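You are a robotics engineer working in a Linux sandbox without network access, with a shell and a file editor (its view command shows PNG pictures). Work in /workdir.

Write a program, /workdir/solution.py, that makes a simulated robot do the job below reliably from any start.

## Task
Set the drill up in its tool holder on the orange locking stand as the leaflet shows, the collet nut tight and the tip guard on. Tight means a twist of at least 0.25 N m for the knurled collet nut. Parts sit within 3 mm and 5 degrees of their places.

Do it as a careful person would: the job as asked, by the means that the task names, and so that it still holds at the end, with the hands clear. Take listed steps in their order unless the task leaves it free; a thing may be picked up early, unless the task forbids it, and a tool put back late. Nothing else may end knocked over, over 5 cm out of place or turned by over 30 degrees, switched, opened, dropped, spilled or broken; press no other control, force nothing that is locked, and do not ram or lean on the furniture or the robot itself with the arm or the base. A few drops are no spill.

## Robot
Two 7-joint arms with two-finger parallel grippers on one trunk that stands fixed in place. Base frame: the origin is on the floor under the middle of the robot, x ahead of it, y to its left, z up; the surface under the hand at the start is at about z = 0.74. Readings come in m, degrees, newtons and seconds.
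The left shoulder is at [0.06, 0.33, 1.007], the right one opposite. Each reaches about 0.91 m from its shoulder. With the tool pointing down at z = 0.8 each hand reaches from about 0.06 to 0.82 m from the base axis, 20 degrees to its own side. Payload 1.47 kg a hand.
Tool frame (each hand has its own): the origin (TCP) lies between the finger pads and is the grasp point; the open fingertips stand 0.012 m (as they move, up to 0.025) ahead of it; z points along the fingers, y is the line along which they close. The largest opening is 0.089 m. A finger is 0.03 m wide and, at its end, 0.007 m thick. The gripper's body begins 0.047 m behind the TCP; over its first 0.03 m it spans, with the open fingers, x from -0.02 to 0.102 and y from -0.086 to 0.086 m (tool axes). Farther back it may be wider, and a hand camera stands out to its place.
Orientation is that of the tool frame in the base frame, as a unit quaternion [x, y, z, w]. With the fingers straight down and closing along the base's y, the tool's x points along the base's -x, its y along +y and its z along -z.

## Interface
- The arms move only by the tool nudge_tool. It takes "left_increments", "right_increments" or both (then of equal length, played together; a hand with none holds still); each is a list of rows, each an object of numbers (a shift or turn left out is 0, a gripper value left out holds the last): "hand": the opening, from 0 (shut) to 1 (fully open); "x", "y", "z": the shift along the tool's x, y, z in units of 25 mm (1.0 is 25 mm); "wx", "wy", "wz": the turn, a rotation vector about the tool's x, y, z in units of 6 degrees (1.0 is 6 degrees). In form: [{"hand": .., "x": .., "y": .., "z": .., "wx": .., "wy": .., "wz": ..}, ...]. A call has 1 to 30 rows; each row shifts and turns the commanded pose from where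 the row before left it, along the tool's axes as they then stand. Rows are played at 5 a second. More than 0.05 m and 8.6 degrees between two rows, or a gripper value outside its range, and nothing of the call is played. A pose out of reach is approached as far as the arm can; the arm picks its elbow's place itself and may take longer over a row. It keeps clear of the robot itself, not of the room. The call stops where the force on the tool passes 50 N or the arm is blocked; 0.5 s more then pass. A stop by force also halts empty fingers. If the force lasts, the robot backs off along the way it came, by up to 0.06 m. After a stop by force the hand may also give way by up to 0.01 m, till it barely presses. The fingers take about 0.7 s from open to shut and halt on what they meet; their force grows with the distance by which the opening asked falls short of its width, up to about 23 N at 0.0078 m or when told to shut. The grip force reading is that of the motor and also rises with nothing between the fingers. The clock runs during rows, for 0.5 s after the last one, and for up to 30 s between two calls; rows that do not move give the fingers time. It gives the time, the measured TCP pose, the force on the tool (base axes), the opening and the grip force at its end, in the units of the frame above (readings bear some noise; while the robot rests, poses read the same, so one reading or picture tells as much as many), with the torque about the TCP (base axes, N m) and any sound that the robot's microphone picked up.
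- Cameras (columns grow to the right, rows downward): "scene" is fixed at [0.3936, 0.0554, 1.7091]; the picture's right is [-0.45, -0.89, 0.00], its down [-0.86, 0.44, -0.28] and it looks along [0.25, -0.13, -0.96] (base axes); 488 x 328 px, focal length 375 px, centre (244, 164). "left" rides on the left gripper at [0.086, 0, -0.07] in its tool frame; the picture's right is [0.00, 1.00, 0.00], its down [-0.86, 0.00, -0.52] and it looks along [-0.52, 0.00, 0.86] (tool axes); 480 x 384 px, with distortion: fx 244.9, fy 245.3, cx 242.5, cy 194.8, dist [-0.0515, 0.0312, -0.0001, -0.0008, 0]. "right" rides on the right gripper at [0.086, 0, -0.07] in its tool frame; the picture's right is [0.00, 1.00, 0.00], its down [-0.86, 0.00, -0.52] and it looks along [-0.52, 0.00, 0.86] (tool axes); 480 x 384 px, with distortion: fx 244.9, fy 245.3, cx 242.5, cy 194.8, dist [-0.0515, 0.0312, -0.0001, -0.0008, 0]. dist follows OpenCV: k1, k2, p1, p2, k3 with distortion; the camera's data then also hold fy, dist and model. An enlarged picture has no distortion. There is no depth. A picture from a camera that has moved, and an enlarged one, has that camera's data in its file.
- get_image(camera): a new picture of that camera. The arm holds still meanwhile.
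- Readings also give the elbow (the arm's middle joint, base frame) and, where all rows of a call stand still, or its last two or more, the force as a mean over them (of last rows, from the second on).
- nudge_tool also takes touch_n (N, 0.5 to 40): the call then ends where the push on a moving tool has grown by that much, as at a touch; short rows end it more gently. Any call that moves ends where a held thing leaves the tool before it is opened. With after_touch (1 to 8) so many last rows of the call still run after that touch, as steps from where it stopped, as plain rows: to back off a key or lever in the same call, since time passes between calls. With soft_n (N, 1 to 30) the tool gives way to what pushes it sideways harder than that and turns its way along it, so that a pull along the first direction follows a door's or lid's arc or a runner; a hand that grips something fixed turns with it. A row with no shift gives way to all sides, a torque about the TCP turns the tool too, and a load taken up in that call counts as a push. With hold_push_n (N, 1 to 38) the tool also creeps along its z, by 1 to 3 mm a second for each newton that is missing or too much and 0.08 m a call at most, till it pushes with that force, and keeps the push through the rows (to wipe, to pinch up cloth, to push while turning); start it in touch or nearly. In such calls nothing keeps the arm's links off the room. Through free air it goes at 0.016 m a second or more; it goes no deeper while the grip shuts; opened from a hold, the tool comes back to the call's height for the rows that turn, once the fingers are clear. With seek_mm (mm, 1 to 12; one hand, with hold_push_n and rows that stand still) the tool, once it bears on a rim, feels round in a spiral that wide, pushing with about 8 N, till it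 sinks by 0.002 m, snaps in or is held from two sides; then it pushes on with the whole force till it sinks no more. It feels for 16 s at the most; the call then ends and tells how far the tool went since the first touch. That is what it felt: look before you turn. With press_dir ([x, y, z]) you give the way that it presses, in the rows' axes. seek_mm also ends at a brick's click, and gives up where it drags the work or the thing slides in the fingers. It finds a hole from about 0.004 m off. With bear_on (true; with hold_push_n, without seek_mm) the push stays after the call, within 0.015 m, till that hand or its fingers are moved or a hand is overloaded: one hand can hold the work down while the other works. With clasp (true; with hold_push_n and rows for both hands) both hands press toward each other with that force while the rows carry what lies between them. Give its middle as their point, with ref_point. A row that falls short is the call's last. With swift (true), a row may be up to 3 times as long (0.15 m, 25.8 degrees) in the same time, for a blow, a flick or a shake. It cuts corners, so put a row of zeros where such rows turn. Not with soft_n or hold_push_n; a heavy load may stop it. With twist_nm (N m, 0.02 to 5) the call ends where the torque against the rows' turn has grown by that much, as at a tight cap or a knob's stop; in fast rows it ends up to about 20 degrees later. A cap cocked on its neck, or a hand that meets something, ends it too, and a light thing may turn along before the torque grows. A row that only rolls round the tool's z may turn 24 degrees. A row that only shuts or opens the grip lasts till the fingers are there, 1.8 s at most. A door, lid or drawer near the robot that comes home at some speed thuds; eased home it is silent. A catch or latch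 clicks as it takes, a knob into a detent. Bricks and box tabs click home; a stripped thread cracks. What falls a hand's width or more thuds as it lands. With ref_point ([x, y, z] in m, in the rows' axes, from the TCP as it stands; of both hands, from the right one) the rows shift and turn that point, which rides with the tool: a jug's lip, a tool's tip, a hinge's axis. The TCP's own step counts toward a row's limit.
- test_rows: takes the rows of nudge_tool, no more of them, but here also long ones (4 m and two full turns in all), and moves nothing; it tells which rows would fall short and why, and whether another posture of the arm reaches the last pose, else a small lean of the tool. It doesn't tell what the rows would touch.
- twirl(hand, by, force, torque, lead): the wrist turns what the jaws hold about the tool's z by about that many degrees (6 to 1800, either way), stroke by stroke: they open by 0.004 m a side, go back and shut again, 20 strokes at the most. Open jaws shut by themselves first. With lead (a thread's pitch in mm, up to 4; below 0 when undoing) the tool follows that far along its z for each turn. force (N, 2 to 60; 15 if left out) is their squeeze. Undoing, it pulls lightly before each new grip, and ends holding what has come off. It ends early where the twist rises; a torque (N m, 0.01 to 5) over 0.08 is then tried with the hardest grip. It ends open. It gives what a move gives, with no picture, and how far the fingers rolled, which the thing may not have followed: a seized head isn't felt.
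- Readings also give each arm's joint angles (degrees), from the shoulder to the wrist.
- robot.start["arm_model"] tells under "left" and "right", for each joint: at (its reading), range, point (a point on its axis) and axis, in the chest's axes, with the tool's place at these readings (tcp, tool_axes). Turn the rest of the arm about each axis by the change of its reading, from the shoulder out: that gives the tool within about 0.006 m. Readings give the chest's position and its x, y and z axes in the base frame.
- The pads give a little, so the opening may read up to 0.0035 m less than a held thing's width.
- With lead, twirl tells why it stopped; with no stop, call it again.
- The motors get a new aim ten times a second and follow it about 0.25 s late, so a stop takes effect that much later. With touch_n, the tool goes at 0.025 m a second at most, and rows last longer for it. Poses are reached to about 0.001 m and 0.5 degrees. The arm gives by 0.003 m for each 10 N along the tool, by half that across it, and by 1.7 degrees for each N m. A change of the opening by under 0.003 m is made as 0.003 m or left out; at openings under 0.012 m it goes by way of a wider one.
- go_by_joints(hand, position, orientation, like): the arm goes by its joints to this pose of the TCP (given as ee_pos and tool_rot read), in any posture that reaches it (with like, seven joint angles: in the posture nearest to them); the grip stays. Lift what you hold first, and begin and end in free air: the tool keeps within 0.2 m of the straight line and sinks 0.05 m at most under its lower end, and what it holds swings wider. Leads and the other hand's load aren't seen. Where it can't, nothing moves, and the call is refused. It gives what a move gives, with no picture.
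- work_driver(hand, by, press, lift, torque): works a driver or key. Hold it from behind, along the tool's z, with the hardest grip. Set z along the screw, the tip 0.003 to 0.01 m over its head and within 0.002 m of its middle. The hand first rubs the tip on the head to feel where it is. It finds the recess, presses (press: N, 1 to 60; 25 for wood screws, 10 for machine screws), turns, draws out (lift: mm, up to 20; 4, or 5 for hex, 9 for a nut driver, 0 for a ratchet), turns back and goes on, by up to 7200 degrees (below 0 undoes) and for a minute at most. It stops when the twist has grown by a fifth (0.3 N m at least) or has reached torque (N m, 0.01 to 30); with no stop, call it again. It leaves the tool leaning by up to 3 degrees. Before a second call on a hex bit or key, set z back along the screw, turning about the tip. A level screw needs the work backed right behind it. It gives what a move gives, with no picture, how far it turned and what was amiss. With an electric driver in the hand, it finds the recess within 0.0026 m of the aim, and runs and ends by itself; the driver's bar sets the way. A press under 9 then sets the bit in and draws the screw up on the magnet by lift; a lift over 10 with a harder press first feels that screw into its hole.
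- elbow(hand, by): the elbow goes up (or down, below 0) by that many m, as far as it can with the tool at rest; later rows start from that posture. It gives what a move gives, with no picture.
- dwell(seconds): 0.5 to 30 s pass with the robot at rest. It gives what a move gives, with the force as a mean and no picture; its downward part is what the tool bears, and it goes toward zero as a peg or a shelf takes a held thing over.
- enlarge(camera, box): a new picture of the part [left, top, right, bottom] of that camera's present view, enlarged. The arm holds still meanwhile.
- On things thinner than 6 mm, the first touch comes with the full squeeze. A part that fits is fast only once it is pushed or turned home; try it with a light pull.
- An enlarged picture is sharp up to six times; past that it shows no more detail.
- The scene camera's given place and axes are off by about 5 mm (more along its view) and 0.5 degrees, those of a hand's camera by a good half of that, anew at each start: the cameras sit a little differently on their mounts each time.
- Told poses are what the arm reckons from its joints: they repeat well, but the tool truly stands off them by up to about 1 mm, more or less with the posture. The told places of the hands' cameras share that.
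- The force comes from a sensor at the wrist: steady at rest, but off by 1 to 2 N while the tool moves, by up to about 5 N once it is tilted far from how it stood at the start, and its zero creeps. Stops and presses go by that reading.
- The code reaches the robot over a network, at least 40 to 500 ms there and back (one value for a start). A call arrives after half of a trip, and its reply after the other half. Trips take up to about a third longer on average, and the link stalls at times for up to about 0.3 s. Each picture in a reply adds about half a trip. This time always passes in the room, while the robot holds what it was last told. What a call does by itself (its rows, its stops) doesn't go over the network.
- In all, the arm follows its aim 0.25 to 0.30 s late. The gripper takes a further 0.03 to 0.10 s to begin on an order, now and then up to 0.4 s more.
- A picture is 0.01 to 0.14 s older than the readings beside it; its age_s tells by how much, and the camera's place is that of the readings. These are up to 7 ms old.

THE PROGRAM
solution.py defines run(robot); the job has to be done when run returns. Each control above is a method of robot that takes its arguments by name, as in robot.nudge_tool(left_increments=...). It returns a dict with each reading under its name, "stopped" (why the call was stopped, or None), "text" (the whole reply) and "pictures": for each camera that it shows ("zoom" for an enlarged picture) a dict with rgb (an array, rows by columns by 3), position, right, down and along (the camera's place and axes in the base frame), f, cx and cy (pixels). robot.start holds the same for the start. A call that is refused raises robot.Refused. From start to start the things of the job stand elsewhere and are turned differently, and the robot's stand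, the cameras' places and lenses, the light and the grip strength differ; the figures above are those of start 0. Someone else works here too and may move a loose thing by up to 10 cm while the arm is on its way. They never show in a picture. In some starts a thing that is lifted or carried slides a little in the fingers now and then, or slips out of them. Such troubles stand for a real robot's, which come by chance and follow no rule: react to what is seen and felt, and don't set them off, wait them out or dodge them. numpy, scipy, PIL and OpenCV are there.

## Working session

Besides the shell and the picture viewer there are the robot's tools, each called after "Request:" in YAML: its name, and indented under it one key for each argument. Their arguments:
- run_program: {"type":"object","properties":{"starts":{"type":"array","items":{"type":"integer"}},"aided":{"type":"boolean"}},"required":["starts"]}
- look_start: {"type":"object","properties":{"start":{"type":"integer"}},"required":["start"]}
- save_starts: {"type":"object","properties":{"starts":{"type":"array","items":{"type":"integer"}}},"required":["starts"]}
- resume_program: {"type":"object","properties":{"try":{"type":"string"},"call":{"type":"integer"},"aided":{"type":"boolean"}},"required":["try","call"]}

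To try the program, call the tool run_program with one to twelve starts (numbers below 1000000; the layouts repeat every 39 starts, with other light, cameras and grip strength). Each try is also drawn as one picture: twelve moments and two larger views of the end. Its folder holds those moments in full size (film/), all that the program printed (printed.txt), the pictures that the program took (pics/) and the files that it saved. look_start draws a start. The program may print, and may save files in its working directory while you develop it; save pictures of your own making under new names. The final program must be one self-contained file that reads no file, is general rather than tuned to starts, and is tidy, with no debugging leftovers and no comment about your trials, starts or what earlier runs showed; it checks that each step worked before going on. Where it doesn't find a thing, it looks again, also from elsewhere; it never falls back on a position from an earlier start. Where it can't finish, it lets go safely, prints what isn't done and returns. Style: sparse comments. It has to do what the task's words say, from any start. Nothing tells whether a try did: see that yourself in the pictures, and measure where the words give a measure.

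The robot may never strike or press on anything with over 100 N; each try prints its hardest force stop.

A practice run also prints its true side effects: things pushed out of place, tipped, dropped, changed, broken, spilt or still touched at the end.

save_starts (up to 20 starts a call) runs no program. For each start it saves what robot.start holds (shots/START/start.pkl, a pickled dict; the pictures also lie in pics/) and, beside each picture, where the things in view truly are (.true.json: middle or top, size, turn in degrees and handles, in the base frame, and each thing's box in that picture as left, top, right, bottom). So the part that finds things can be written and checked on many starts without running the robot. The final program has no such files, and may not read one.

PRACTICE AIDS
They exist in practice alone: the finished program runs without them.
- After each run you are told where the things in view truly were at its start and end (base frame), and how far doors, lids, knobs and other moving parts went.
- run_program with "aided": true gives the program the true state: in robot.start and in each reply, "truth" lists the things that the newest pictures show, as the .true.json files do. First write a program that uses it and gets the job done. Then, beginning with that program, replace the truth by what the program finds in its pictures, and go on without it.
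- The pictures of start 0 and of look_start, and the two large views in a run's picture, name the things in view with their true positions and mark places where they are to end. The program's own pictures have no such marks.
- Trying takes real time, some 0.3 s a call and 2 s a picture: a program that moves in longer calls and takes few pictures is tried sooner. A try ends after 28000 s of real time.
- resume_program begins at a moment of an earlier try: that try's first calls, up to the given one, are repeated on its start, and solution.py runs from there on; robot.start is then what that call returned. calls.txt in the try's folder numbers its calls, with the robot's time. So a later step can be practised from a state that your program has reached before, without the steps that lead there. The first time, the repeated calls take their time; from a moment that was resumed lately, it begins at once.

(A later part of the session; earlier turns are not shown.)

```bash
cd /workdir && cat src/d_arm.py src/e_plan.py
```

```text
# ---------------------------------------------------------------- the arms

FULL_OPENING = 88.8
DOWNWARD = turn(X, 180)
UPPER_ARM, FOREARM, WRIST = np.array([[52.5, 0, 293], [-77.5, 0, 342.5], [-76, 0, 246.8]])
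FLANGE = np.diag([-1.0, -1, 1])


def fingertip(opening):
    """How far the fingertips stand ahead of the TCP."""
    return np.sqrt(55 ** 2 - (opening / 2 - 9) ** 2) - 30


def pad_outlines(opening):
    phi = np.radians([0, 30, 60, 90])
    corner = np.c_[11.65 + 3 * np.cos(phi), 15.75 + 3 * np.sin(phi)]
    rim = np.vstack([corner, corner[::-1] * [-1, 1], -corner, corner[::-1] * [1, -1], corner[:1]])
    return Shape(marks=[[(x, side * opening / 2, fingertip(opening) - 18.75 + z) for x, z in rim] for side in (-1, 1)])


def fingers(opening):
    y, z = opening / 2 + 0.3, fingertip(opening)
    return Shape(boxes=mirrored(((-15.5, y, z - 39), (15.5, y + 7, z), DARK),
                                ((-8.5, y, z - 46), (8.5, y + 13.5, z - 9), DARK),
                                ((-15, y, z - 60), (15, y + 17, z - 40), DARK)))


@lru_cache(maxsize=64)
def hand_spheres(opening):
    """Rows of x, y, z, radius that fill the gripper and its camera, in the tool frame."""
    y, z = opening / 2, fingertip(opening)
    corner = [0] + [np.interp(opening, (12, 46, 89), values) for values in ((53, 66, 80), (-43, -46, -60))] + [10]
    side = np.vstack([lattice(steps(-11.7, 11.7, 4), [y + 3.5], [z - 3.3, z - 7.5], [3.5]),
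                      lattice([-12, 12], [y + 3.5], steps(z - 13, z - 36, 6), [3.5]),
                      lattice([-2.5, 2.5], [y + 7], steps(z - 15, z - 39, 6), [7]),
                      lattice([-8, 0, 8], [y + 9], [z - 46], [9]),
                      np.linspace([0, y + 14, z - 48, 10], corner, 4),
                      np.linspace(corner, [0, 45, -95, 12], 5)[1:],
                      lattice([-4, 14], [8, 24, 38], [-63], [19]),
                      [(0, 24, -95, 35), (0, 14, -125, 43)]])
    return np.vstack([side, side * [1, -1, 1, 1], [(-42, 0, -95, 23), (-42, 0, -110, 23), (94, 0, -82, 25)],
                      np.linspace([40, 0, -119, 11], [80, 0, -92, 11], 5),
                      lattice([0], [0], steps(-160, -280, 30), [46])])


def about_z(radians):
    c, s, zero = np.cos(radians), np.sin(radians), np.zeros_like(radians)
    return np.stack([c, -s, zero, s, c, zero, zero, zero, zero + 1], -1).reshape(np.shape(radians) + (3, 3))


def about_y(radians):
    c, s, zero = np.cos(radians), np.sin(radians), np.zeros_like(radians)
    return np.stack([c, zero, s, zero, zero + 1, zero, -s, zero, c], -1).reshape(np.shape(radians) + (3, 3))


class Kinematics:
    def __init__(self, hand, start):
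        self.side = 1 if hand == "left" else -1
        self.shoulder = 1000 * np.array(start["chest position"]) + (60, 330 * self.side, 0)
        self.signs = np.array([-self.side, 1] * 3 + [-self.side])
        self.limits = np.array([(-175, 175), (-116, 118), (-175, 175), (35, 181), (-175, 175), (-95, 178), (-175, 175)])

    def forward(self, joints):
        """Tool poses for rows of joint angles, and spheres that fill the links."""
        q = np.radians(np.atleast_2d(joints) * self.signs).T
        upper = about_z(q[0]) @ about_y(q[1]) @ about_z(q[2])
        lower = upper @ about_y(q[3])
        last = lower @ about_z(q[4]) @ about_y(q[5])
        elbow = self.shoulder + upper @ UPPER_ARM
        wrist = elbow + lower @ FOREARM
        tools = shift(wrist + last @ WRIST)
        tools[:, :3, :3] = last @ about_z(q[6]) @ FLANGE
        links = np.concatenate([np.linspace(elbow, wrist, 8), [(self.shoulder + elbow) / 2]]).swapaxes(0, 1)
        return tools, np.concatenate([links, np.full(links.shape[:2] + (1,), 62)], -1)

    def postures(self, tool):
        """All postures that reach a tool pose, swept over the last joint, and their elbows' heights."""
        q7 = np.radians(np.arange(-168, 169, 1.5))
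        last = tool[:3, :3] @ FLANGE @ about_z(-q7)
        reach = tool[:3, 3] - last @ WRIST - self.shoulder
        a, b = np.linalg.norm(UPPER_ARM), np.linalg.norm(FOREARM)
        bend = (np.sum(reach ** 2, 1) - a * a - b * b) / (2 * a * b)
        q4 = np.arccos(bend.clip(-1, 1)) + np.arctan2(*UPPER_ARM[::2]) - np.arctan2(*FOREARM[::2])
        inner, outer = about_y(-q4) @ UPPER_ARM + FOREARM, np.einsum("nji,nj->ni", last, reach)
        valid = (abs(bend) < 1) & (abs(outer[:, 1]) < abs(inner[:, 0]))
        q7, q4, last, inner, outer = (np.concatenate([v[valid]] * 4) for v in (q7, q4, last, inner, outer))
        q5, half = np.arcsin(-outer[:, 1] / inner[:, 0]), valid.sum()
        q5[2 * half:] = np.pi - q5[2 * half:]
        q6 = np.arctan2(inner[:, 0] * np.cos(q5), inner[:, 2]) - np.arctan2(outer[:, 0], outer[:, 2])
        upper = last @ about_y(-q6) @ about_z(-q5) @ about_y(-q4)
        k = np.repeat([1, -1, 1, -1], half)
        q1, q3 = np.arctan2(k * upper[:, 1, 2], k * upper[:, 0, 2]), np.arctan2(k * upper[:, 2, 1], -k * upper[:, 2, 0])
        q = np.degrees(np.c_[q1, k * np.arccos(upper[:, 2, 2].clip(-1, 1)), q3, q4, q5, q6, q7]) * self.signs
        q = (q + 180) % 360 - 180
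        free = ((q > self.limits[:, 0] + 5) & (q < self.limits[:, 1] - 5)).all(1)
        return q[free], (upper @ UPPER_ARM)[free, 2]

    def easiest(self, tool, like=None):
        """The most relaxed posture for a tool pose and its cost, with the way there from the posture like."""
        q, height = self.postures(tool)
        if not len(q):
            return None, np.inf
        strain = (((q[:, 2] / 70) ** 2 + (q[:, 4] / 120) ** 2 + (q[:, 0] / 150) ** 2 + (q[:, 6] / 150) ** 2
                   + (np.maximum(0, abs(q[:, 6]) - 140) / 20) ** 2 + (np.maximum(0, 60 - q[:, 3]) / 15) ** 2)
                  + (300 - height) / 300 + 0.5 * (q[:, 5] < 0))
        if like is not None:
            strain += np.linalg.norm((q - like) / ([100] * 6 + [300]), axis=1)
        return q[np.argmin(strain)], strain.min()

    def nearest(self, tool, like, within=45):
        q, _ = self.postures(tool)
        if not len(q):
            return None
        q = q[np.argmin(np.sum((q - like) ** 2, 1))]
        return q if np.abs(q - like).max() < within else None


class Trouble(Exception):
    """A step did not go as planned."""


class Dropped(Trouble):
    pass


class Arm:
    """One arm with its gripper and camera, and what it holds."""

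    def __init__(self, robot, hand, readings):
        self.robot, self.hand, self.readings = robot, hand, readings
        self.kinematics = Kinematics(hand, robot.start)
        self.lens = carry(inverse(self.pose), 1000 * np.array(robot.start["pictures"][hand]["position"]))
        self.camera = robot.start["pictures"][hand]
        self.camera_axes = self.pose[:3, :3].T @ np.c_[self.camera["right"], self.camera["down"], self.camera["along"]]
        self.tint = None
        self.part, self.held = None, None
        self.aimed = None   # where the last move was to end, unless it was stopped

    def read(self, name):
        return np.array(self.readings[f"{self.hand}_{name}"], float)

    @property
    def pose(self):
        pose = shift(1000 * self.read("ee_pos"))
        pose[:3, :3] = Rotation.from_quat(self.read("tool_rot")).as_matrix()
        return pose

    @property
    def joints(self):
        return self.read("joint angles")

    @property
    def opening(self):
        return 1000 * float(self.read("grip_width"))

    @property
    def load(self):
        return Thing(self.part.shape, self.pose @ self.held)

    def call(self, control, **arguments):
        reply = getattr(self.robot, control)(**arguments)
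        self.readings.update(reply)
        if reply["stopped"]:
            self.aimed = None
        if self.part and (self.opening < self.part.width / 2 or "left the tool" in (reply["stopped"] or "")):
            part, self.part = self.part, None
            raise Dropped(f"the {part.name} left the fingers")
        return reply

    def nudge(self, rows, **options):
        return self.call("nudge_tool", **{f"{self.hand}_increments": rows}, **options)

    def grip(self, opening):
        if opening == 0 or abs(opening - self.opening) > 1:
            self.nudge([{"hand": min(1.0, opening / FULL_OPENING)}])

    def line(self, goal, pace=20, **options):
        """Moves the tool straight to a pose; tells why it stopped short, if it did."""
        on_course = self.aimed is not None and self.miss(self.aimed) < 3
        offset = inverse(halfway(self.aimed, self.pose) if on_course else self.pose) @ goal
        twist = Rotation.from_matrix(offset[:3, :3]).as_rotvec(degrees=True)
        count = min(30, 1 + int(max(np.linalg.norm(offset[:3, 3]) / pace, np.linalg.norm(twist) / 5)))
        axes = Rotation.from_rotvec(np.arange(count)[:, None] * twist / count, degrees=True)
        rows = [dict(zip(("x", "y", "z", "wx", "wy", "wz"), map(float, [*move, *(twist / count / 6)])))
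                for move in axes.inv().apply(offset[:3, 3] / count / 25)]
        self.aimed = goal
        return self.nudge(rows, **options)["stopped"]

    def miss(self, goal):
        return np.linalg.norm(goal[:3, 3] - self.pose[:3, 3]) + 0.87 * rotation_between(goal, self.pose)

    def reach(self, goal, pace=20, tolerance=4, **options):
        for _ in range(4):
            stopped = self.line(goal, pace, **options)
            if stopped:
                raise Trouble(f"the {self.hand} hand was stopped: {stopped}")
            if self.miss(goal) < tolerance:
                return
        if self.miss(goal) > max(tolerance, 2.5):
            raise Trouble(f"the {self.hand} hand fell short")

    def go(self, joints, stride=50):
        """Follows the straight line between two postures, in pieces so that it is kept closely."""
        pieces = 1 + int(np.max(np.abs(joints - self.joints) / [1, 1, 1, 1, 1.4, 1.4, 2.4]) / stride)
        postures = np.linspace(self.joints, joints, pieces + 1)[1:]
        for posture, tool in zip(postures, self.kinematics.forward(postures)[0]):
            self.aimed = None
            try:
                reply = self.call("go_by_joints", hand=self.hand, position=(tool[:3, 3] / 1000).tolist(),
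                                  orientation=Rotation.from_matrix(tool[:3, :3]).as_quat().tolist(),
                                  like=posture.tolist())
            except self.robot.Refused:
                if stride > 10:
                    self.go(posture, 10)
                else:
                    self.reach(tool, tolerance=15, touch_n=6)
                continue
            if reply["stopped"]:
                raise Trouble(f"the {self.hand} arm was stopped: {reply['stopped']}")

    def picture(self, boxes):
        self.call("dwell", seconds=0.5)
        return mosaic([self.robot.enlarge(camera=self.hand, box=[float(b) for b in box])["pictures"]["zoom"]
                       for box in boxes])

    def view(self, picture):
        camera = shift(carry(self.pose, self.lens))
        axes = np.c_[picture["right"], picture["down"], picture["along"]]
        camera[:3, :3] = Rotation.from_matrix(axes).as_matrix()
        return View(picture, camera, self.tint, [Thing(fingers(self.opening), self.pose)])

    def look_at(self, points, margin=15):
        """An enlarged view that takes in the points."""
        local = (carry(inverse(self.pose), points) - self.lens) @ self.camera_axes
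        depth = np.maximum(local[:, 2:], 20)
        pixels = (self.camera["cx"], self.camera["cy"]) + self.camera["f"] * local[:, :2] / depth
        size = np.array(self.camera["rgb"].shape[1::-1], float)
        low, high = np.clip([pixels.min(0), pixels.max(0)], 0, size)
        half = size / 2 * np.clip(np.max((high - low + 2 * margin * self.camera["f"] / depth.mean()) / size), 1 / 6, 1)
        middle = np.clip((low + high) / 2, half, size - half)
        return self.view(self.picture([[*(middle - half), *(middle + half)]]))

    def look_round(self):
        """A sharp view of all before the hand. With open fingers in it, it also calibrates the camera."""
        picture = self.picture([[80 + 155 * i, 4 + 122 * j, 245 + 155 * i, 136 + 122 * j]
                                for j in range(3) for i in range(2)])
        if self.tint is None:
            self.tint = table_tint(picture["rgb"])
            view = self.view(picture)
            view.blockers = []
            motion, matched = fit_edges([Thing(pad_outlines(self.opening), self.pose)], [view],
                                        [slide(axis) for axis in self.pose[:3, :3].T], [10, 10, 12])
            if matched > 0.4:
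                self.lens = self.lens - motion[:3, 3] @ self.pose[:3, :3]
        return self.view(picture)


# ---------------------------------------------------------------- planning

BACK_OFF = 60
SPINS = turn(Z, np.arange(0, 360, 10))


@dataclass
class Grasp:
    cost: float
    tool: np.ndarray   # in the part's frame


@dataclass
class Place:
    poses: np.ndarray   # of the part
    rise: float         # how far above them the hand must be able to start
    fall: float = 0     # how far above them it may let go
    costs: np.ndarray = 0

    def turned(self, spin):
        return Place(self.poses @ spin, self.rise, self.fall, self.costs)


@dataclass
class Station:
    """Where a hand takes or leaves a part."""
    cost: float
    tool: np.ndarray
    joints: np.ndarray
    opening: float
    fall: float = 0


def pinched(part, held):
    """The heights along the part's axis that lie between the pads."""
    heights = steps(*part.band, 0.5)
    x, _, z = (carry(held, heights[:, None] * Z) - fingertip(part.width) * Z).T
    return heights[(abs(x) < 13) & (z < -1) & (z > -35)]


@lru_cache(maxsize=None)
def grasps(part):
    """Ways of holding a part across its axis, the surest first."""
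    low, high = part.band
    leans = {sign * lean for lean in (0, 8, 16, 25, 35, 45, 60, 70, 80, 90, 105, 120, 135) for sign in (1, -1)}
    found = []
    for lean, height, (bite, aside) in itertools.product(sorted(leans), np.arange(low + 2, high + 8, 3 + high // 60),
                                                         ((8, 0), (8, 7), (4, 0), (14, 0))):
        if abs(lean) < 45 and bite != 8 or abs(lean) in (0, 70, 80, 90, 105) and aside:
            continue
        pads = shift(height * Z) @ turn(Y, -lean) @ DOWNWARD @ shift([np.sign(lean) * aside, 0, bite])
        tool = pads @ shift(-fingertip(part.width) * Z)
        touching = pinched(part, inverse(tool))
        if len(touching) < 8:
            continue
        cost = 0.35 * max(0, min(high - low - 3, 22) - np.ptp(touching)) + aside / 10 + (bite < 8) * 2
        if part.shape is HOLDER:
            cost += abs(lean - 75) / 25 + touching.min() / 3
        else:
            cost += abs(lean) / 20 + abs(touching.mean() - part.shape.middle[2]) / 15
        found.append(Grasp(cost, tool))
    return sorted(found, key=lambda grasp: grasp.cost)


def room(tools, spheres, things, floor=1.5):
    """The least gap between the things and the spheres at each tool pose; -1 where they come too low."""
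    centres = carry(tools, spheres[:, :3])
    gaps = np.full(centres.shape[:-2], -1.0)
    high = (centres[..., 2] - spheres[:, 3]).min(-1) > TABLE + floor
    gaps[high] = (clearance(centres[high], things) - spheres[:, 3]).min(-1)
    return gaps


def crowding(gap):
    return np.where(gap > 0.7, 40 / (1 + np.clip(gap, 0.7, 10)) ** 2 - 40 / 121, np.inf)


def body(arm, joints, opening):
    """Spheres of an arm with its hand and load, for rows of joint angles."""
    tools, links = arm.kinematics.forward(joints)
    spheres = hand_spheres(opening)
    if arm.part:
        skin = carry(arm.held, arm.part.shape.skin(7)[0])
        spheres = np.vstack([spheres, np.c_[skin, np.ones(len(skin))]])
    radii = np.broadcast_to(spheres[:, 3:], (len(tools), len(spheres), 1))
    return np.concatenate([np.concatenate([carry(tools, spheres[:, :3]), radii], -1), links], 1)


def body_gap(spheres, things, other=None):
    """The least gap of such spheres from the things, the table and another arm's spheres."""
    gaps = np.minimum(clearance(spheres[..., :3], things, 80), spheres[..., 2] - TABLE) - spheres[..., 3]
    gaps = gaps.min(-1)
    if other is not None:
        ours, theirs = spheres[:, spheres[0, :, 3] > 8, None], other[other[:, 3] > 8]
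        apart = np.linalg.norm(ours[..., :3] - theirs[:, :3], axis=-1) - ours[..., 3] - theirs[:, 3]
        gaps = np.minimum(gaps, apart.min((1, 2)) - 10)
    return gaps


def stations(starts, part, place, held, others, bound=60):
    """The best way to take or leave a part, held thus, at a place, for each arm from its posture in starts."""
    tools = place.poses @ inverse(held)
    usable = (tools[:, 2, 2] < 0.05) & (place.costs < bound)
    tools, extras = tools[usable], np.broadcast_to(place.costs, usable.shape)[usable]
    options = []
    for fall in steps(0, place.fall, 3) if len(tools) else ():
        raised = shift(fall * Z) @ tools
        free = crowding(room(raised, hand_spheres(part.width), others)) + extras < bound
        raised = raised[free]
        lifts = shift(np.array([0, 12, 30, 55])[:, None, None] * Z)
        shut = room(lifts @ raised, hand_spheres(part.width), others).min(0)
        retreat = shift(-np.array([0, 8, 20, 38, BACK_OFF])[:, None, None] * Z)
        for opening in (part.width + 12, part.width + 6) if len(raised) else ():
            spheres = hand_spheres(opening)
            own = clearance(carry(retreat[:, 0], spheres[:, :3]), [Thing(part.shape, held)]) - spheres[:, 3]
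            gaps = np.minimum(room(raised @ retreat, spheres, others).min(0), shut)
            costs = crowding(gaps) + crowding(own.min()) + extras[free] + fall / 8
            options += [(cost, tool, opening, fall) for cost, tool in zip(costs, raised) if cost < bound]
    options.sort(key=lambda option: option[0])
    best = {}
    for arm, like in starts.items():
        limit, tried = bound, set()
        for cost, tool, opening, fall in options:
            if cost >= limit:
                break
            if tool[:3, :3].tobytes() in tried:
                continue
            tried.add(tool[:3, :3].tobytes())
            joints, strain = arm.kinematics.easiest(tool, like)
            if cost + strain < limit and all(arm.kinematics.nearest(pose, joints) is not None
                                             for pose in (shift(place.rise * Z) @ tool, tool @ shift(-BACK_OFF * Z))):
                if body_gap(arm.kinematics.forward(joints)[1], others)[0] > 10:
                    limit, best[arm] = cost + strain, Station(cost + strain, tool, joints, opening, fall)
    return best


@dataclass
class Plan:
    cost: float
    arm: Arm
    grasp: Grasp
    pick: Station


def plan_move(arms, part, choices, thing, goal, others, banned):
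    """The best way for one hand to take the part and bring it to the goal."""
    best = None
    groups = SPINS[:, None] if part.shape is HOLDER else [SPINS]
    for grasp in choices:
        held = inverse(grasp.tool)
        for spins in groups:
            bound = (best.cost if best else 60) - grasp.cost - 1
            if bound < 1:
                return best
            poses = thing.pose @ spins
            for tool in banned:
                poses = poses[angle((poses @ grasp.tool)[:, :3, 1:3].swapaxes(1, 2), tool[:3, 1:3].T).max(1) > 12]
            picks = stations({arm: arm.joints for arm in arms}, part, Place(poses, 40), held, others, bound)
            if not picks:
                continue
            bound += 1 - min(pick.cost for pick in picks.values())
            starts = {arm: pick.joints for arm, pick in picks.items()}
            for arm, place in stations(starts, part, goal.turned(spins[0]), held, others, bound).items():
                cost = grasp.cost + picks[arm].cost + place.cost
                if best is None or cost < best.cost:
                    best = Plan(cost, arm, grasp, picks[arm])
    return best


def route(arm, goal, things, other, homes):
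    """Postures that lead to the goal posture clear of everything; None if there are none."""
    def above(joints, height):
        tool = arm.kinematics.forward(joints)[0][0]
        inward = unit((arm.kinematics.shoulder - tool[:3, 3]) * [1, 1, 0])
        ups = (arm.kinematics.nearest(shift(height * (Z + share * inward)) @ tool, joints, 60) for share in (0, 0.5, 1))
        return [up for up in ups if up is not None][:1]

    def gap(first, last):
        postures = np.linspace(first, last, 3 + int(np.abs(last - first).max() / 2))
        gaps = body_gap(body(arm, postures, arm.opening), things, other)
        return gaps.min() - min(25, gaps[0] - 1.5, gaps[-1] - 1.5)

    start, ways = arm.joints, []
    for middle in [[]] + [[home] for home in homes]:
        for first, last in ((0, 0), (0, 90), (90, 0), (90, 90), (180, 180)):
            way = (above(start, first) if first else []) + middle + (above(goal, last) if last else []) + [goal]
            ways.append((min(map(gap, [start] + way, way)), way))
            if ways[-1][0] >= 0:
                return way
    slack, way = max(ways, key=lambda option: option[0])
    return way if slack > -12 else None
```

```bash
cd /workdir && cat src/f_job.py
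```

```text
# ---------------------------------------------------------------- the job

ON_TABLE = shift(TABLE * Z)
FIXTURES = {"leaflet": (LEAFLET, ON_TABLE @ turn(Y, 27), range(-45, 46, 5)),
            "orange stand": (STAND, ON_TABLE, range(0, 180, 15)),
            "blue stand": (OTHER_STAND, ON_TABLE, range(0, 180, 30)),
            "drill rack": (RACK, ON_TABLE, range(0, 360, 15))}
LOOKOUTS = ((600, 190, 1220, 25), (470, 130, 1200, 20), (620, 360, 1200, 25), (400, 330, 1150, 10))


def centred(held, grip):
    """A part's pose in the tool frame once the pads have squared it up."""
    axis = held[:3, 2]
    pivot = held[:3, 3] + axis * (axis @ (grip - held[:3, 3]))
    squared = turn_about(pivot, unit(np.cross(Y, axis)), np.degrees(np.arcsin(axis[1])))
    return shift(-pivot * Y) @ squared @ held


class Job:
    def __init__(self, robot):
        self.robot = robot
        readings = dict(robot.start)
        self.arms = [Arm(robot, hand, readings) for hand in HANDS]
        self.things = {}   # fixtures and loose parts, by name
        self.seated = {}   # height over the table of each part that is in place
        self.banned = []   # grasps that failed
        self.doubts = []   # places where a close look did not bear a find out

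    # ---- what is where

    def seat(self, height):
        return self.things["orange stand"].pose @ shift(height * Z)

    def assembly(self, without=None):
        return [Thing(part.shape, self.seat(height)) for part, height in self.seated.items() if part is not without]

    def top(self, without=None):
        return max([77] + [height + part.shape.high[2] for part, height in self.seated.items() if part is not without])

    def others(self, *names):
        return [thing for name, thing in self.things.items() if name not in names] + self.assembly()

    def loose(self):
        return [part for part in PARTS if part not in self.seated and all(arm.part is not part for arm in self.arms)]

    def find(self, name, shape, ways, views, least):
        others, best = self.others(name), (least, None)
        for rest, spins in ways:
            for view in views:
                thing, sureness = search(shape, rest, spins, view, others, self.doubts)
                if sureness > best[0]:
                    best = sureness, thing
            if best[0] > 1.3 * SURE:
                break
            best = best[0] * (1.15 if best[1] else 1), best[1]
        if best[1]:
            self.things[name] = lengthwise(best[1], views) if shape is LEAFLET else best[1]

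    def recheck(self, name, views):
        """Corrects a known thing's place from the views; tells whether it is there, None if they don't show."""
        thing, others = self.things[name], self.others(name)
        visible, view = max(((colour_match(thing, view, others)[1], view) for view in views), key=lambda v: v[0])
        if visible > 0.15:
            found, sureness = refine(thing, view, others, 7, may_turn=name not in FIXTURES)
            if sureness > 0.8 * SURE * min(1.0, visible / 0.6) ** 0.5:
                distance = np.linalg.norm(view.eye - found.middle)
                if distance < 330 and visible > 0.4 or np.linalg.norm(found.middle - thing.middle) > distance / 80:
                    self.things[name] = found
                return True
        return False if visible > 0.7 else None

    def missing(self):
        return [name for name in [*FIXTURES, *(part.name for part in self.loose())] if name not in self.things]

    def study(self, views, least):
        for name, (shape, rest, spins) in FIXTURES.items():
            if name not in self.things:
                self.find(name, shape, [(rest, spins)], views, DOUBTFUL if shape in (LEAFLET, RACK) else least)
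        for part in sorted(self.loose(), key=lambda part: -part.shape.radius):
            if part.name not in self.things and part.shape is DRILL and "drill rack" in self.things:
                self.things[part.name] = Thing(DRILL, self.things["drill rack"].pose @ shift(4 * Z))
                if not self.recheck(part.name, views):
                    self.things.pop(part.name, None)
            if part.name not in self.things:
                self.find(part.name, part.shape, rests(part.shape), views, least)

    def lookout(self, arm, x, y, z, lean):
        tool = turn(Y, -lean) @ DOWNWARD
        return shift((x, y * arm.kinematics.side, z) - carry(tool, arm.lens)) @ tool

    def survey(self):
        """Looks the table over from above, from further places for as long as something is missing."""
        views = []
        for spot in LOOKOUTS:
            for arm in sorted(self.arms, key=lambda arm: arm.pose[1, 3] * arm.kinematics.side):
                self.travel(arm, self.lookout(arm, *spot))
                arm.grip(FULL_OPENING)
            views += [arm.look_round() for arm in self.arms]
            for name in list(self.things):
                if self.recheck(name, views[-2:]) is False and name not in FIXTURES:
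                    del self.things[name]
            self.study(views[-2:], SURE)
            if not self.missing():
                return
        self.study(views, DOUBTFUL)

    # ---- getting about

    def parking(self, arm):
        return shift([350, 430 * arm.kinematics.side, 1070]) @ DOWNWARD

    def travel(self, arm, tool, like=None):
        if arm.miss(tool) < 3:
            return
        joints = arm.kinematics.easiest(tool)[0] if like is None else arm.kinematics.nearest(tool, like, 90)
        if joints is None:
            raise Trouble(f"the {arm.hand} arm cannot reach its goal")
        other = next(a for a in self.arms if a is not arm)
        homes = [arm.kinematics.easiest(pose)[0] for pose in (self.lookout(arm, *LOOKOUTS[1]), self.parking(arm))]
        way = route(arm, joints, self.others(), body(other, other.joints, other.opening)[0], homes)
        if way is None:
            raise Trouble(f"the {arm.hand} arm has no free way")
        for posture in way:
            arm.go(posture)

    def make_way_for(self, arm):
        for other in self.arms:
            if other is not arm:
                self.travel(other, self.parking(other))

    def lift(self, arm, heights=(110, 70, 40, 20)):
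        for height in heights:
            if arm.kinematics.nearest(shift(height * Z) @ arm.pose, arm.joints) is not None:
                arm.reach(shift(height * Z) @ arm.pose, pace=12, tolerance=15)
                return

    def let_go(self, arm, opening):
        arm.part = None
        arm.grip(opening)
        arm.reach(arm.pose @ shift(-BACK_OFF * Z), pace=10, tolerance=15)

    # ---- taking a part

    def plan(self, part, goal, old=None):
        thing, others = self.things[part.name], self.others(part.name)
        if old:
            plan = plan_move([old.arm], part, [old.grasp], thing, goal, others, self.banned)
            if plan and plan.cost < old.cost + 1.5:
                return plan
        return plan_move(self.arms, part, grasps(part), thing, goal, others, self.banned)

    def look_closely(self, arm, part):
        """Measures the part and its neighbours from nearby; tells whether all was where expected."""
        guess, known = self.things[part.name], len(self.things)
        corners = carry(guess.pose, guess.shape.corners)
        view = arm.look_at(corners, margin=35)
        for name, thing in list(self.things.items()):
            if name not in (part.name, "leaflet") and clearance(corners, [thing]).min() < 50:
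                if self.recheck(name, [view]) is False and name not in FIXTURES and bare_table(thing, view):
                    del self.things[name]
        self.things[part.name], sureness = examine(guess, view, self.others(part.name))
        if sureness < 0.9 * SURE:
            del self.things[part.name]
            self.doubts.append(guess.middle)
        if len(self.things) < known:
            self.survey()
            return False
        return True

    def take(self, part, goal):
        """Picks the part up in a way that lets it be put at the goal; None if there is no such way."""
        plan, seen = None, False
        for _ in range(5):
            if part.name not in self.things:
                raise Trouble(f"the {part.name} is not to be seen")
            plan = self.plan(part, goal, plan)
            if plan is None:
                return None
            arm, pick = plan.arm, plan.pick
            hover = pick.tool @ shift(-BACK_OFF * Z)
            if seen and arm.miss(hover) < 25 and np.abs(arm.joints - pick.joints).max() < 60:
                break
            self.make_way_for(arm)
            self.travel(arm, hover, pick.joints)
            arm.grip(pick.opening)
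            seen = self.look_closely(arm, part)
        else:
            raise Trouble(f"the {part.name} could not be made out")
        self.banned.append(pick.tool)
        arm.grip(pick.opening)
        arm.reach(hover, tolerance=1.5)
        arm.reach(pick.tool @ shift(-20 * Z), pace=10, tolerance=1.3, touch_n=4)
        if not arm.line(pick.tool, pace=5, touch_n=4) and arm.miss(pick.tool) > 1.3:
            arm.line(pick.tool, pace=5, touch_n=4)
        if arm.miss(pick.tool) > 4:
            self.let_go(arm, pick.opening)
            raise Trouble(f"the fingers do not get round the {part.name}")
        arm.grip(0)
        if not -5 < arm.opening - part.width < 2.5:
            opening = arm.opening
            self.let_go(arm, pick.opening)
            raise Trouble(f"the fingers shut to {opening:.0f} mm on the {part.name}")
        self.banned.pop()
        held = inverse(arm.pose) @ self.things.pop(part.name).pose
        arm.part, arm.held = part, centred(held, (fingertip(part.width) - 10) * Z)
        self.lift(arm)
        return arm

    # ---- putting it down

    def measure_load(self, arm, view):
        """Finds how the part now sits between the pads, where it may have slid or swung."""
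        tool, load, others = arm.pose, arm.load, self.others()
        across = tool[:3, 1]
        down = unit(-Z + across * across[2])
        heights = pinched(arm.part, arm.held)
        grip = carry(load.pose, np.mean(heights if len(heights) else arm.part.band) * Z)
        motions = [slide(down), slide(np.cross(down, across)), swing(grip, across)]

        def fitted(swung, spans, sigmas):
            start = load.moved(turn_about(grip, across, swung))
            motion, edges = fit_edges([start], [view], motions, spans, others, sigmas)
            return start.moved(motion), (edges + 2 * sureness_of(start.moved(motion), edges, view, others)) / 3

        best = fitted(0, [10, 2, 6], [3, 0.3, 1])
        other = surest(fitted(swung, [12, 5, 6], [4, 1, 3]) for swung in steps(-60, 60, 10))
        best = other if other[1] > 1.1 * best[1] else best
        if best[1] < DOUBTFUL:
            raise Trouble(f"the {arm.part.name} is not seen in the fingers")
        arm.held = inverse(tool) @ (rolled(best[0], view, others) if load.shape is HOLDER else best[0]).pose

    def measure_stand(self, view, covers, without=None):
        """Centres the stand on what the view shows of it and the parts in it; gives its pose as the camera sees it."""
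        stand, top = self.things["orange stand"], self.seat(self.top(without))[:3, 3]
        others = [thing for thing in self.things.values() if thing is not stand] + covers
        motions = [slide(X), slide(Y), swing(top, Z), swing(top, X), swing(top, Y)]
        motion, matched = fit_edges([*self.assembly(without)[::-1], stand], [view], motions, [7, 7, 0, 0, 0], others,
                                    sigmas=[9, 9, 0.1, 0.1, 0.1])
        if matched < DOUBTFUL:
            raise Trouble("the stand is not seen from nearby")
        seen = motion @ stand.pose
        stand.pose = shift((carry(motion, top) - top) * [1, 1, 0]) @ stand.pose
        return seen

    def station(self, arm, place):
        return stations({arm: arm.joints}, arm.part, place, arm.held, self.others()).get(arm)

    def approach(self, arm, place):
        """Brings the held part over the place; gives the station there."""
        station = self.station(arm, place)
        if station is None:
            raise Trouble(f"the {arm.part.name} cannot be put down the way it is held")
        self.travel(arm, shift((place.rise - station.fall) * Z) @ station.tool, station.joints)
        return station

    def free_place(self, part, ways):
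        """Poses for a part on clear spots of the table in front of the robot, the first way of lying preferred."""
        spots = lattice(steps(400, 520, 30), steps(-300, 300, 40), [TABLE + 10])
        gaps = clearance(spots, self.others(part.name), 140)
        spots = shift(spots[np.argsort(np.abs(spots[:, 1]) / 20 - gaps)[:2]] * [1, 1, 0])[:, None, None]
        rolls = turn(Z, [0, 180]) if part.shape is HOLDER else SPINS[::3]
        poses = [(spots @ SPINS[::4, None] @ rest @ (rolls if rest[2, 2] < 0.99 else np.eye(4))).reshape(-1, 4, 4)
                 for rest in ways]
        return Place(np.vstack(poses), 50, 3, np.repeat(10 * np.arange(len(poses)), list(map(len, poses))))

    def set_down(self, arm, place):
        station = self.approach(arm, place)
        lowest = shift(-station.fall * Z) @ station.tool
        arm.line(shift(-6 * Z) @ lowest, pace=2.5, touch_n=3.5)
        self.things[arm.part.name] = Thing(arm.part.shape, lowest @ arm.held)
        self.let_go(arm, station.opening)

    def goal(self, part):
        """Where the part belongs. The holder may also be left on top of the keys, to be taken anew from there."""
        seat, rise = self.seat(part.seat), self.top() - part.seat - part.shape.low[2] + 25
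        if part.shape is not HOLDER:
            return Place(seat @ SPINS, rise, part.fall)
        poses = np.vstack([seat @ turn(Z, [0, 180]), seat @ shift(KEY_HEIGHT * Z) @ SPINS[1::2]])
        return Place(poses, rise, costs=12 * (np.arange(len(poses)) > 1))

    def aim(self, arm):
        """Measures the held part and the stand in one view."""
        part = arm.part
        corners = np.vstack([carry(arm.load.pose, part.shape.corners), carry(self.seat(part.seat), part.shape.corners),
                             carry(self.seat(77), lattice([-34, 34], [-34, 34], [0]))])
        view = arm.look_at(corners, margin=8)
        self.measure_load(arm, view)
        self.measure_stand(view, [arm.load])

    def line_up(self, arm, station, height):
        """Brings the part to that height right over its seat; gives the tool pose that seats it.

        Gives None if the part has turned so far in the fingers that the station no longer serves.
        """
        seated = inverse(self.seat(0)) @ shift(-station.fall * Z) @ station.tool @ arm.held
        for looks in range(3):
            self.aim(arm)
            tool = self.seat(0) @ seated @ inverse(arm.held)
            if rotation_between(tool, station.tool) > 8:
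                return None
            if looks and arm.miss(shift(height * Z) @ tool) < 1.3:
                break
            arm.reach(shift(height * Z) @ tool, pace=5, tolerance=0.9, touch_n=5)
        return tool

    def insert(self, arm):
        part, goal = arm.part, self.goal(arm.part)
        mouth, tries = goal.rise - 25, 0
        for _ in range(6):
            station = self.approach(arm, goal)
            tool = self.line_up(arm, station, mouth + 5)
            if tool is None:
                continue
            station = self.station(arm, Place((tool @ arm.held)[None], 0, part.fall)) or station
            if self.lower(arm, tool, mouth, station.fall, feel=tries > 0):
                return self.let_go(arm, station.opening)
            arm.reach(shift((mouth + 12) * Z) @ tool, pace=5)
            tries += 1
        raise Trouble(f"the {part.name} does not go in")

    def lower(self, arm, tool, mouth, fall, feel):
        """Lowers the held part by touch; tells whether it is in far enough to be let go."""
        def left():
            return arm.pose[2, 3] - tool[2, 3] - fall

        part, end = arm.part, fall or -4
        for height in steps(mouth - 4, end, 22):
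            if arm.line(shift(height * Z) @ tool, pace=2.5, touch_n=part.push):
                break
        if part.shape is HOLDER:
            for twist in (3, -3, 6, -6):
                if abs(left() - KEY_HEIGHT) < 4:
                    turned = turn_about(self.seat(0)[:3, 3], Z, twist) @ tool
                    arm.reach(shift((left() + 2) * Z) @ turned, pace=2)
                    arm.line(shift(end * Z) @ turned, pace=2, touch_n=part.push)
            return left() < 25
        if left() > 2.5 and feel:
            arm.nudge([{}], hold_push_n=part.push + 2, seek_mm=3, press_dir=(-arm.pose[2, :3]).tolist())
        return left() < 2.5

    # ---- checking and tightening

    def look_at_stand(self, arm, part):
        """A view of the stand with the part's place in it, and the stand's pose as this view has it."""
        expected = Thing(part.shape, self.seat(self.seated.get(part, part.seat)))
        corners = [carry(expected.pose, part.shape.corners), carry(self.seat(77), STAND.corners * [1, 0.6, 0])]
        view = arm.look_at(np.vstack(corners), margin=15)
        return view, self.measure_stand(view, [expected], without=part)

    def height_of(self, arm, part):
        """Looks from the side how high the part sits on the stand's axis; None if it is not seen there."""
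        def effort(tool):
            return arm.kinematics.easiest(tool, arm.joints)[1] + rotation_between(tool, arm.pose) / 100

        above = self.seat(max(self.top(), part.seat + part.shape.high[2]) + 75)
        spots = above @ SPINS[::3, None] @ shift([(-20, -110, 0), (-20, 110, 0)]) @ DOWNWARD
        self.travel(arm, min(spots.reshape(-1, 4, 4), key=effort))
        view, stand = self.look_at_stand(arm, part)
        others = [Thing(STAND, stand)] + self.assembly(part)
        best = DOUBTFUL, None
        for height in steps(part.seat - NUT_TRAVEL, self.top(part) - part.shape.low[2], 8):
            thing = Thing(part.shape, stand @ shift(height * Z))
            motion, edges = fit_edges([thing], [view], [slide(stand[:3, 2])], [5], others)
            sureness = sureness_of(thing.moved(motion), edges, view, others)
            if sureness > best[0]:
                best = sureness, height + motion[2, 3]
        return best[1]

    def check(self, arm, part):
        """Books the part as seated if it is seen so, or as loose if it is stuck higher up."""
        height = self.height_of(arm, part)
        if height is not None and abs(height - part.seat) < 3:
            self.seated[part] = part.seat
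        elif height is not None and height > part.seat:
            self.things[part.name] = Thing(part.shape, self.seat(height))

    def install(self, part):
        arm = self.take(part, self.goal(part))
        if arm is None:
            return self.rearrange(part)
        self.insert(arm)
        self.check(arm, part)
        if part not in self.seated:
            raise Trouble(f"the {part.name} is not in its place")

    def rearrange(self, part):
        """Moves a part that cannot go straight to its place to a clear spot, turned the right way if possible."""
        place = self.free_place(part, [rest for rest, _ in rests(part.shape)[:2]])
        arm = self.take(part, place)
        if arm is None:
            raise Trouble(f"the {part.name} cannot be grasped where it is")
        self.set_down(arm, place)

    def tighten(self, nut):
        held = inverse(shift((5 + fingertip(nut.width)) * Z) @ DOWNWARD)
        others = [thing for thing in self.others() if thing.shape is not NUT]
        starts = {arm: arm.joints for arm in self.arms}
        options = stations(starts, nut, Place(self.seat(self.seated[nut]) @ SPINS, BACK_OFF), held, others)
        if not options:
            raise Trouble("no hand can reach the nut from above")
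        arm = min(options, key=lambda arm: options[arm].cost)
        tool = options[arm].tool
        self.make_way_for(arm)
        self.travel(arm, shift(BACK_OFF * Z) @ tool, options[arm].joints)
        arm.grip(nut.width + 14)
        self.look_at_stand(arm, nut)
        tool[:2, 3] = self.seat(0)[:2, 3]
        arm.reach(shift(20 * Z) @ tool, pace=10, tolerance=1.3, touch_n=4)
        arm.reach(tool, pace=5, tolerance=1, touch_n=4)
        for _ in range(5):
            reply = arm.call("twirl", hand=arm.hand, by=1800, force=15, torque=NUT_TORQUE, lead=NUT_LEAD)
            tight = "rose to the torque" in reply["text"]
            if tight or reply["stopped"]:
                break
        self.let_go(arm, nut.width + 20)
        self.lift(arm, (30,))
        height = self.height_of(arm, nut)
        self.seated[nut] = height or self.seated[nut]
        if not tight or height is None or abs(height - nut.seat + NUT_TRAVEL) > 3:
            raise Trouble("the nut is not tight")
        self.seated[nut] = nut.seat - NUT_TRAVEL

    def recover(self):
        """Gets the hands free and clear, and looks again."""
        for arm in self.arms:
            if arm.part:
                self.lift(arm)
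                as_held = grounded(arm.part.shape, shift(-arm.load.pose[:3, 3]) @ arm.load.pose)
                self.set_down(arm, self.free_place(arm.part, [rests(arm.part.shape)[0][0], as_held]))
            elif room(arm.pose, hand_spheres(arm.opening), self.others()) < 12:
                arm.reach(arm.pose @ shift(-40 * Z), pace=10, tolerance=15)
        part = next(iter(self.loose()), None)
        if part and part.name not in self.things and "orange stand" in self.things:
            arm = min(self.arms, key=lambda arm: np.linalg.norm(arm.pose[:3, 3] - self.seat(200)[:3, 3]))
            self.make_way_for(arm)
            self.check(arm, part)
        if self.missing():
            self.survey()

    def persist(self, step, done):
        """Repeats a step till it is done. A part that slips out costs little of the patience."""
        patience, troubled = 6, False
        while patience > 0:
            try:
                if troubled:
                    troubled = False
                    self.recover()
                if not done():
                    step()
                if done():
                    return True
                patience -= 0.5
            except (Trouble, self.robot.Refused) as trouble:
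                print(f"{trouble}; trying again")
                patience, troubled = patience - (0.4 if isinstance(trouble, Dropped) else 1), True
        return False

    def work(self):
        """Does the steps in the leaflet's order; gives those that are not done."""
        tasks = [("find the stand", self.survey, lambda: "orange stand" in self.things)]
        for part in PARTS:
            tasks.append((f"fit the {part.name}", lambda p=part: self.install(p), lambda p=part: p in self.seated))
            if part.shape is NUT:
                tasks.append(("tighten the nut", lambda p=part: self.tighten(p),
                              lambda p=part: self.seated[p] == p.seat - NUT_TRAVEL))
        for index, (_, step, done) in enumerate(tasks):
            self.banned, self.doubts = [], []
            if not self.persist(step, done):
                return [name for name, _, _ in tasks[index:]]
        return []

    def finish(self):
        for arm in self.arms:
            try:
                if arm.part:
                    self.recover()
                self.travel(arm, self.parking(arm))
            except (Trouble, self.robot.Refused) as trouble:
                print(trouble)


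def run(robot):
    job = Job(robot)
    undone = job.work()
    job.finish()
    print("Not done: " + ", ".join(undone) if undone else "The drill is set up.")
```

```bash
cd /workdir && ls && cat dbg.py drop.py && cat lq.sh lg.sh && ls runs 2>/dev/null | tail -30; ls -d */ | head -50
```

```text
build.py
crop.py
dbg.py
drop.py
ed.py
fing.py
lg.sh
lib0.py
lq.sh
mont.py
pics
pk.py
rims.py
runs
shots
sol.py
solution.py
src
src_012
st.py
start0
t_col.py
t_det.py
t_ex.py
t_hand.py
t_leaf.py
t_pad.py
t_plan.py
t_ref.py
t_roll.py
t_search.py
tl.py
v
vw.py
vw2.py
x1.py
# ---- development logging
import pickle, sys, time, traceback
np.set_printoptions(precision=1, suppress=True, linewidth=200)
_L = open("log.txt", "w"); _S = dict(n=0, calls=0, job=None, truth=[], t0=time.time(), clock=0)
_NAMES = {v: k for k, v in list(globals().items()) if isinstance(v, Shape)}
def _log(*a):
    print(f"[{_S['calls']} t{_S['clock']:.0f}]", *a, file=_L, flush=True)
def _stack():
    return ">".join(f.name for f in traceback.extract_stack() if hasattr(Job, f.name) and f.name not in ("work", "persist"))
class _Spy:
    def __init__(s, r): s._r = r; s.start = r.start; s.Refused = r.Refused
    def __getattr__(s, name):
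        def f(**kw):
            _S["calls"] += 1
            try: r = getattr(s._r, name)(**kw)
            except s._r.Refused as e:
                _log("REFUSED", name, e); raise
            _S["clock"] = r.get("clock", _S["clock"])
            if r.get("truth"): _S["truth"] = r["truth"]
            h = kw.get("hand") or ("left" if "left_increments" in kw else "right" if "right_increments" in kw else None)
            if h:
                extra = {k: v for k, v in r.items() if not k.startswith(("left", "right", "chest")) and k not in ("text", "pictures", "stopped", "truth", "clock") and "allow a turn" not in k}
                _log(" ", name[:5], h[0], np.array(r[h + "_ee_pos"]) * 1e3, "F", r[h + "_contact_force"], "w%.1f" % (r[h + "_grip_width"] * 1e3),
                     {k: v for k, v in kw.items() if k in ("touch_n", "seek_mm")} or "", r["stopped"] or "", extra or "")
                if r["stopped"] and "as much as was asked" not in r["stopped"]: _log("TEXT", r["text"][:300].replace("\n", " | "))
            return r
        return f
_view0 = Arm.view
def _view(self, picture):
    v = _view0(self, picture); job = _S["job"]; _S["n"] += 1; v.n = _S["n"]
    pic = dict(picture, rgb=np.clip(picture["rgb"] * min(1, 255 / picture["rgb"].max()) + .5, 0, 255).astype("u1"))
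    pickle.dump(dict(pic=pic, cam=v.pose, tint=self.tint, tool=self.pose, opening=self.opening, hand=self.hand, stack=_stack(), truth=_S["truth"],
                     things={k: (_NAMES[t.shape], t.pose) for k, t in job.things.items()}, seated={_NAMES[p.shape]: h for p, h in job.seated.items()},
                     held=(_NAMES[self.part.shape], self.held) if self.part else None), open(f"v{v.n:03d}.pkl", "wb"))
    _log(f"VIEW {v.n}", _stack(), self.hand, "lens", self.lens)
    return v
Arm.view = _view
def _true(shape):
    key = {"HOLDER": "holder", "RING": "ring", "COLLET": "collet", "DRILL": "bit", "NUT": "nut", "GUARD": "guard"}.get(_NAMES.get(shape))
    return next((t for t in _S["truth"] if key and t["name"].endswith(key)), None)
def _err(th):
    t = _true(th.shape)
    return "" if not t else f"TRUTH err {th.middle - np.array(t['centre']) * 1e3} tilt {t['tilt']} est {angle(th.pose[:3, 2], Z):.1f}"
def _show(th): return f"{_NAMES.get(th.shape)} {th.middle} ax {np.round(th.pose[:3, 2] * 100).astype(int)} {_err(th)}"
_ex0 = examine
def examine(guess, view, others):
    t = time.time(); th, q = _ex0(guess, view, others)
    _log("EXAMINE", view.n, _show(th), "d", th.middle - guess.middle, "%.0fdeg" % rotation_between(th.pose, guess.pose), "q%.2f %.0fs" % (q, time.time() - t))
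    return th, q
def _wrap(name):
    f0 = getattr(Job, name)
    def f(self, *a, **k):
        t = time.time()
        before = a[0].held if name == "measure_load" else self.things["orange stand"].pose if name == "measure_stand" else None
        r = f0(self, *a, **k)
        if name == "plan":
            if r is None: _log("PLAN none", a[0].name, "%.1fs" % (time.time() - t))
            else:
                H = r.grasp.tool; T = r.pick.tool
                _log("PLAN", a[0].name, r.arm.hand, "cost %.1f/%.1f/%.1f" % (r.cost, r.grasp.cost, r.pick.cost), "lean %.0f" % (angle(H[:3, 2], -Z) * np.sign(H[2, 0])), "tip", carry(H, fingertip(a[0].width) * Z), "tilt %.0f" % angle(T[:3, 2], -Z), "open", r.pick.opening, "%.1fs" % (time.time() - t))
        elif name == "find":
            th = self.things.get(a[0]); _log("FIND", a[0], th and _show(th), "%.1fs" % (time.time() - t))
        elif name == "station": _log("STATION", *(("cost %.1f" % r.cost, r.tool[:3, 3], "fall", r.fall, r.joints.round()) if r else ("none",)))
        elif name == "measure_load": _log("LOAD", _show(a[0].load), "d", (a[0].held - before)[:3, 3], "%.1fdeg" % rotation_between(before, a[0].held))
        elif name == "measure_stand": _log("STAND", self.things["orange stand"].pose[:2, 3], "d", (self.things["orange stand"].pose - before)[:2, 3])
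        elif name == "recheck":
            if r is False: _log("RECHECK failed", a[0])
        else: _log(name.upper(), r)
        return r
    setattr(Job, name, f)
for _n in ("plan", "find", "station", "height_of", "lower", "measure_load", "measure_stand", "recheck"): _wrap(_n)
_init0 = Trouble.__init__
def _tinit(self, msg):
    _init0(self, msg); _log("TROUBLE", _stack(), msg)
Trouble.__init__ = _tinit
def run(robot):
    job = _S["job"] = Job(_Spy(robot))
    try:
        undone = job.work(); job.finish()
    except Exception:
        _log(traceback.format_exc()); raise
    print("Not done: " + ", ".join(undone) if undone else "The drill is set up.", "real %.0f s" % (time.time() - _S["t0"]))
# ---- development: practise drops
_D = dict(rng=None, due={})
def _drop(arm):
    rng = _D["rng"]; part = arm.part; _D["due"][part] = "done"
    a = rng.normal(0, 1, 4) * [0.25, 0.25, 0.6, 0.6] * rng.uniform(0.2, 1)
    row = dict(x=float(a[0]), y=float(a[1]), wx=float(np.clip(a[2], -.9, .9)), wy=float(np.clip(a[3], -.9, .9)))
    _log("DROP", part.name, "from", arm.load.middle)
    arm.part = None; arm.aimed = None
    arm.nudge([dict(row, hand=(part.width + 6) / FULL_OPENING), row, row, {}, {}, {}]); arm.grip(0)
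    if arm.opening > 5:
        arm.part = part; return
    raise Dropped(f"practice drop of the {part.name}")
def _due(arm):
    if _D["rng"] is None: _D["rng"] = np.random.default_rng(int(arm.robot.start["pictures"]["scene"]["rgb"].sum()) + _SEED)
    return arm.part and _D["due"].setdefault(arm.part, _D["rng"].choice(["lift", "travel"], p=[.6, .4]) if arm.part.name in _WHICH else "done")
_lift0 = Job.lift
def _lift(self, arm, *a):
    if _due(arm) == "lift":
        arm.line(shift(_D["rng"].uniform(25, 75) * Z) @ arm.pose, pace=12); _drop(arm)
    return _lift0(self, arm, *a)
Job.lift = _lift
_go0 = Arm.go
def _go(self, joints, *a):
    if _due(self) == "travel":
        _go0(self, self.joints + (joints - self.joints) * _D["rng"].uniform(0.1, 0.9)); _drop(self)
    return _go0(self, joints, *a)
Arm.go = _go
_SEED = 1; _WHICH = [p.name for p in PARTS]
#!/bin/bash
# lq.sh run from to : log without plain moves
/workdir/lg.sh $1 $2 $3 ${4:-150} | grep -vE "^\[[0-9]+ t[0-9]+\] (go_by|nudge)[^T]*$|VIEW.*survey|TEXT|STAND " | sed 's/ lens.*//'
#!/bin/bash
# lg.sh run from to
awk -F'[[ ]' -v a=$2 -v b=$3 '$2>=a && $2<=b' /workdir/runs/$1/log.txt | sed 's/stopped in row \([0-9]*\) ([a-z ]*): the force on the tool changed by as much as was asked.*/TOUCH/; s/TRUTH err/E/; s/  */ /g; s/install>//' | cut -c1-${4:-170}
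010_start5
010_start6
010_start7
010_start9
011_start8
012_start0
012_start1
012_start10
012_start11
012_start12
012_start2
012_start3
012_start4
012_start5
012_start6
012_start7
012_start9
013_start1
014_start0
014_start1
014_start10
014_start13
014_start14
014_start15
014_start16
014_start17
014_start18
014_start19
014_start2
014_start8
pics/
runs/
shots/
src/
src_012/
start0/
v/
```

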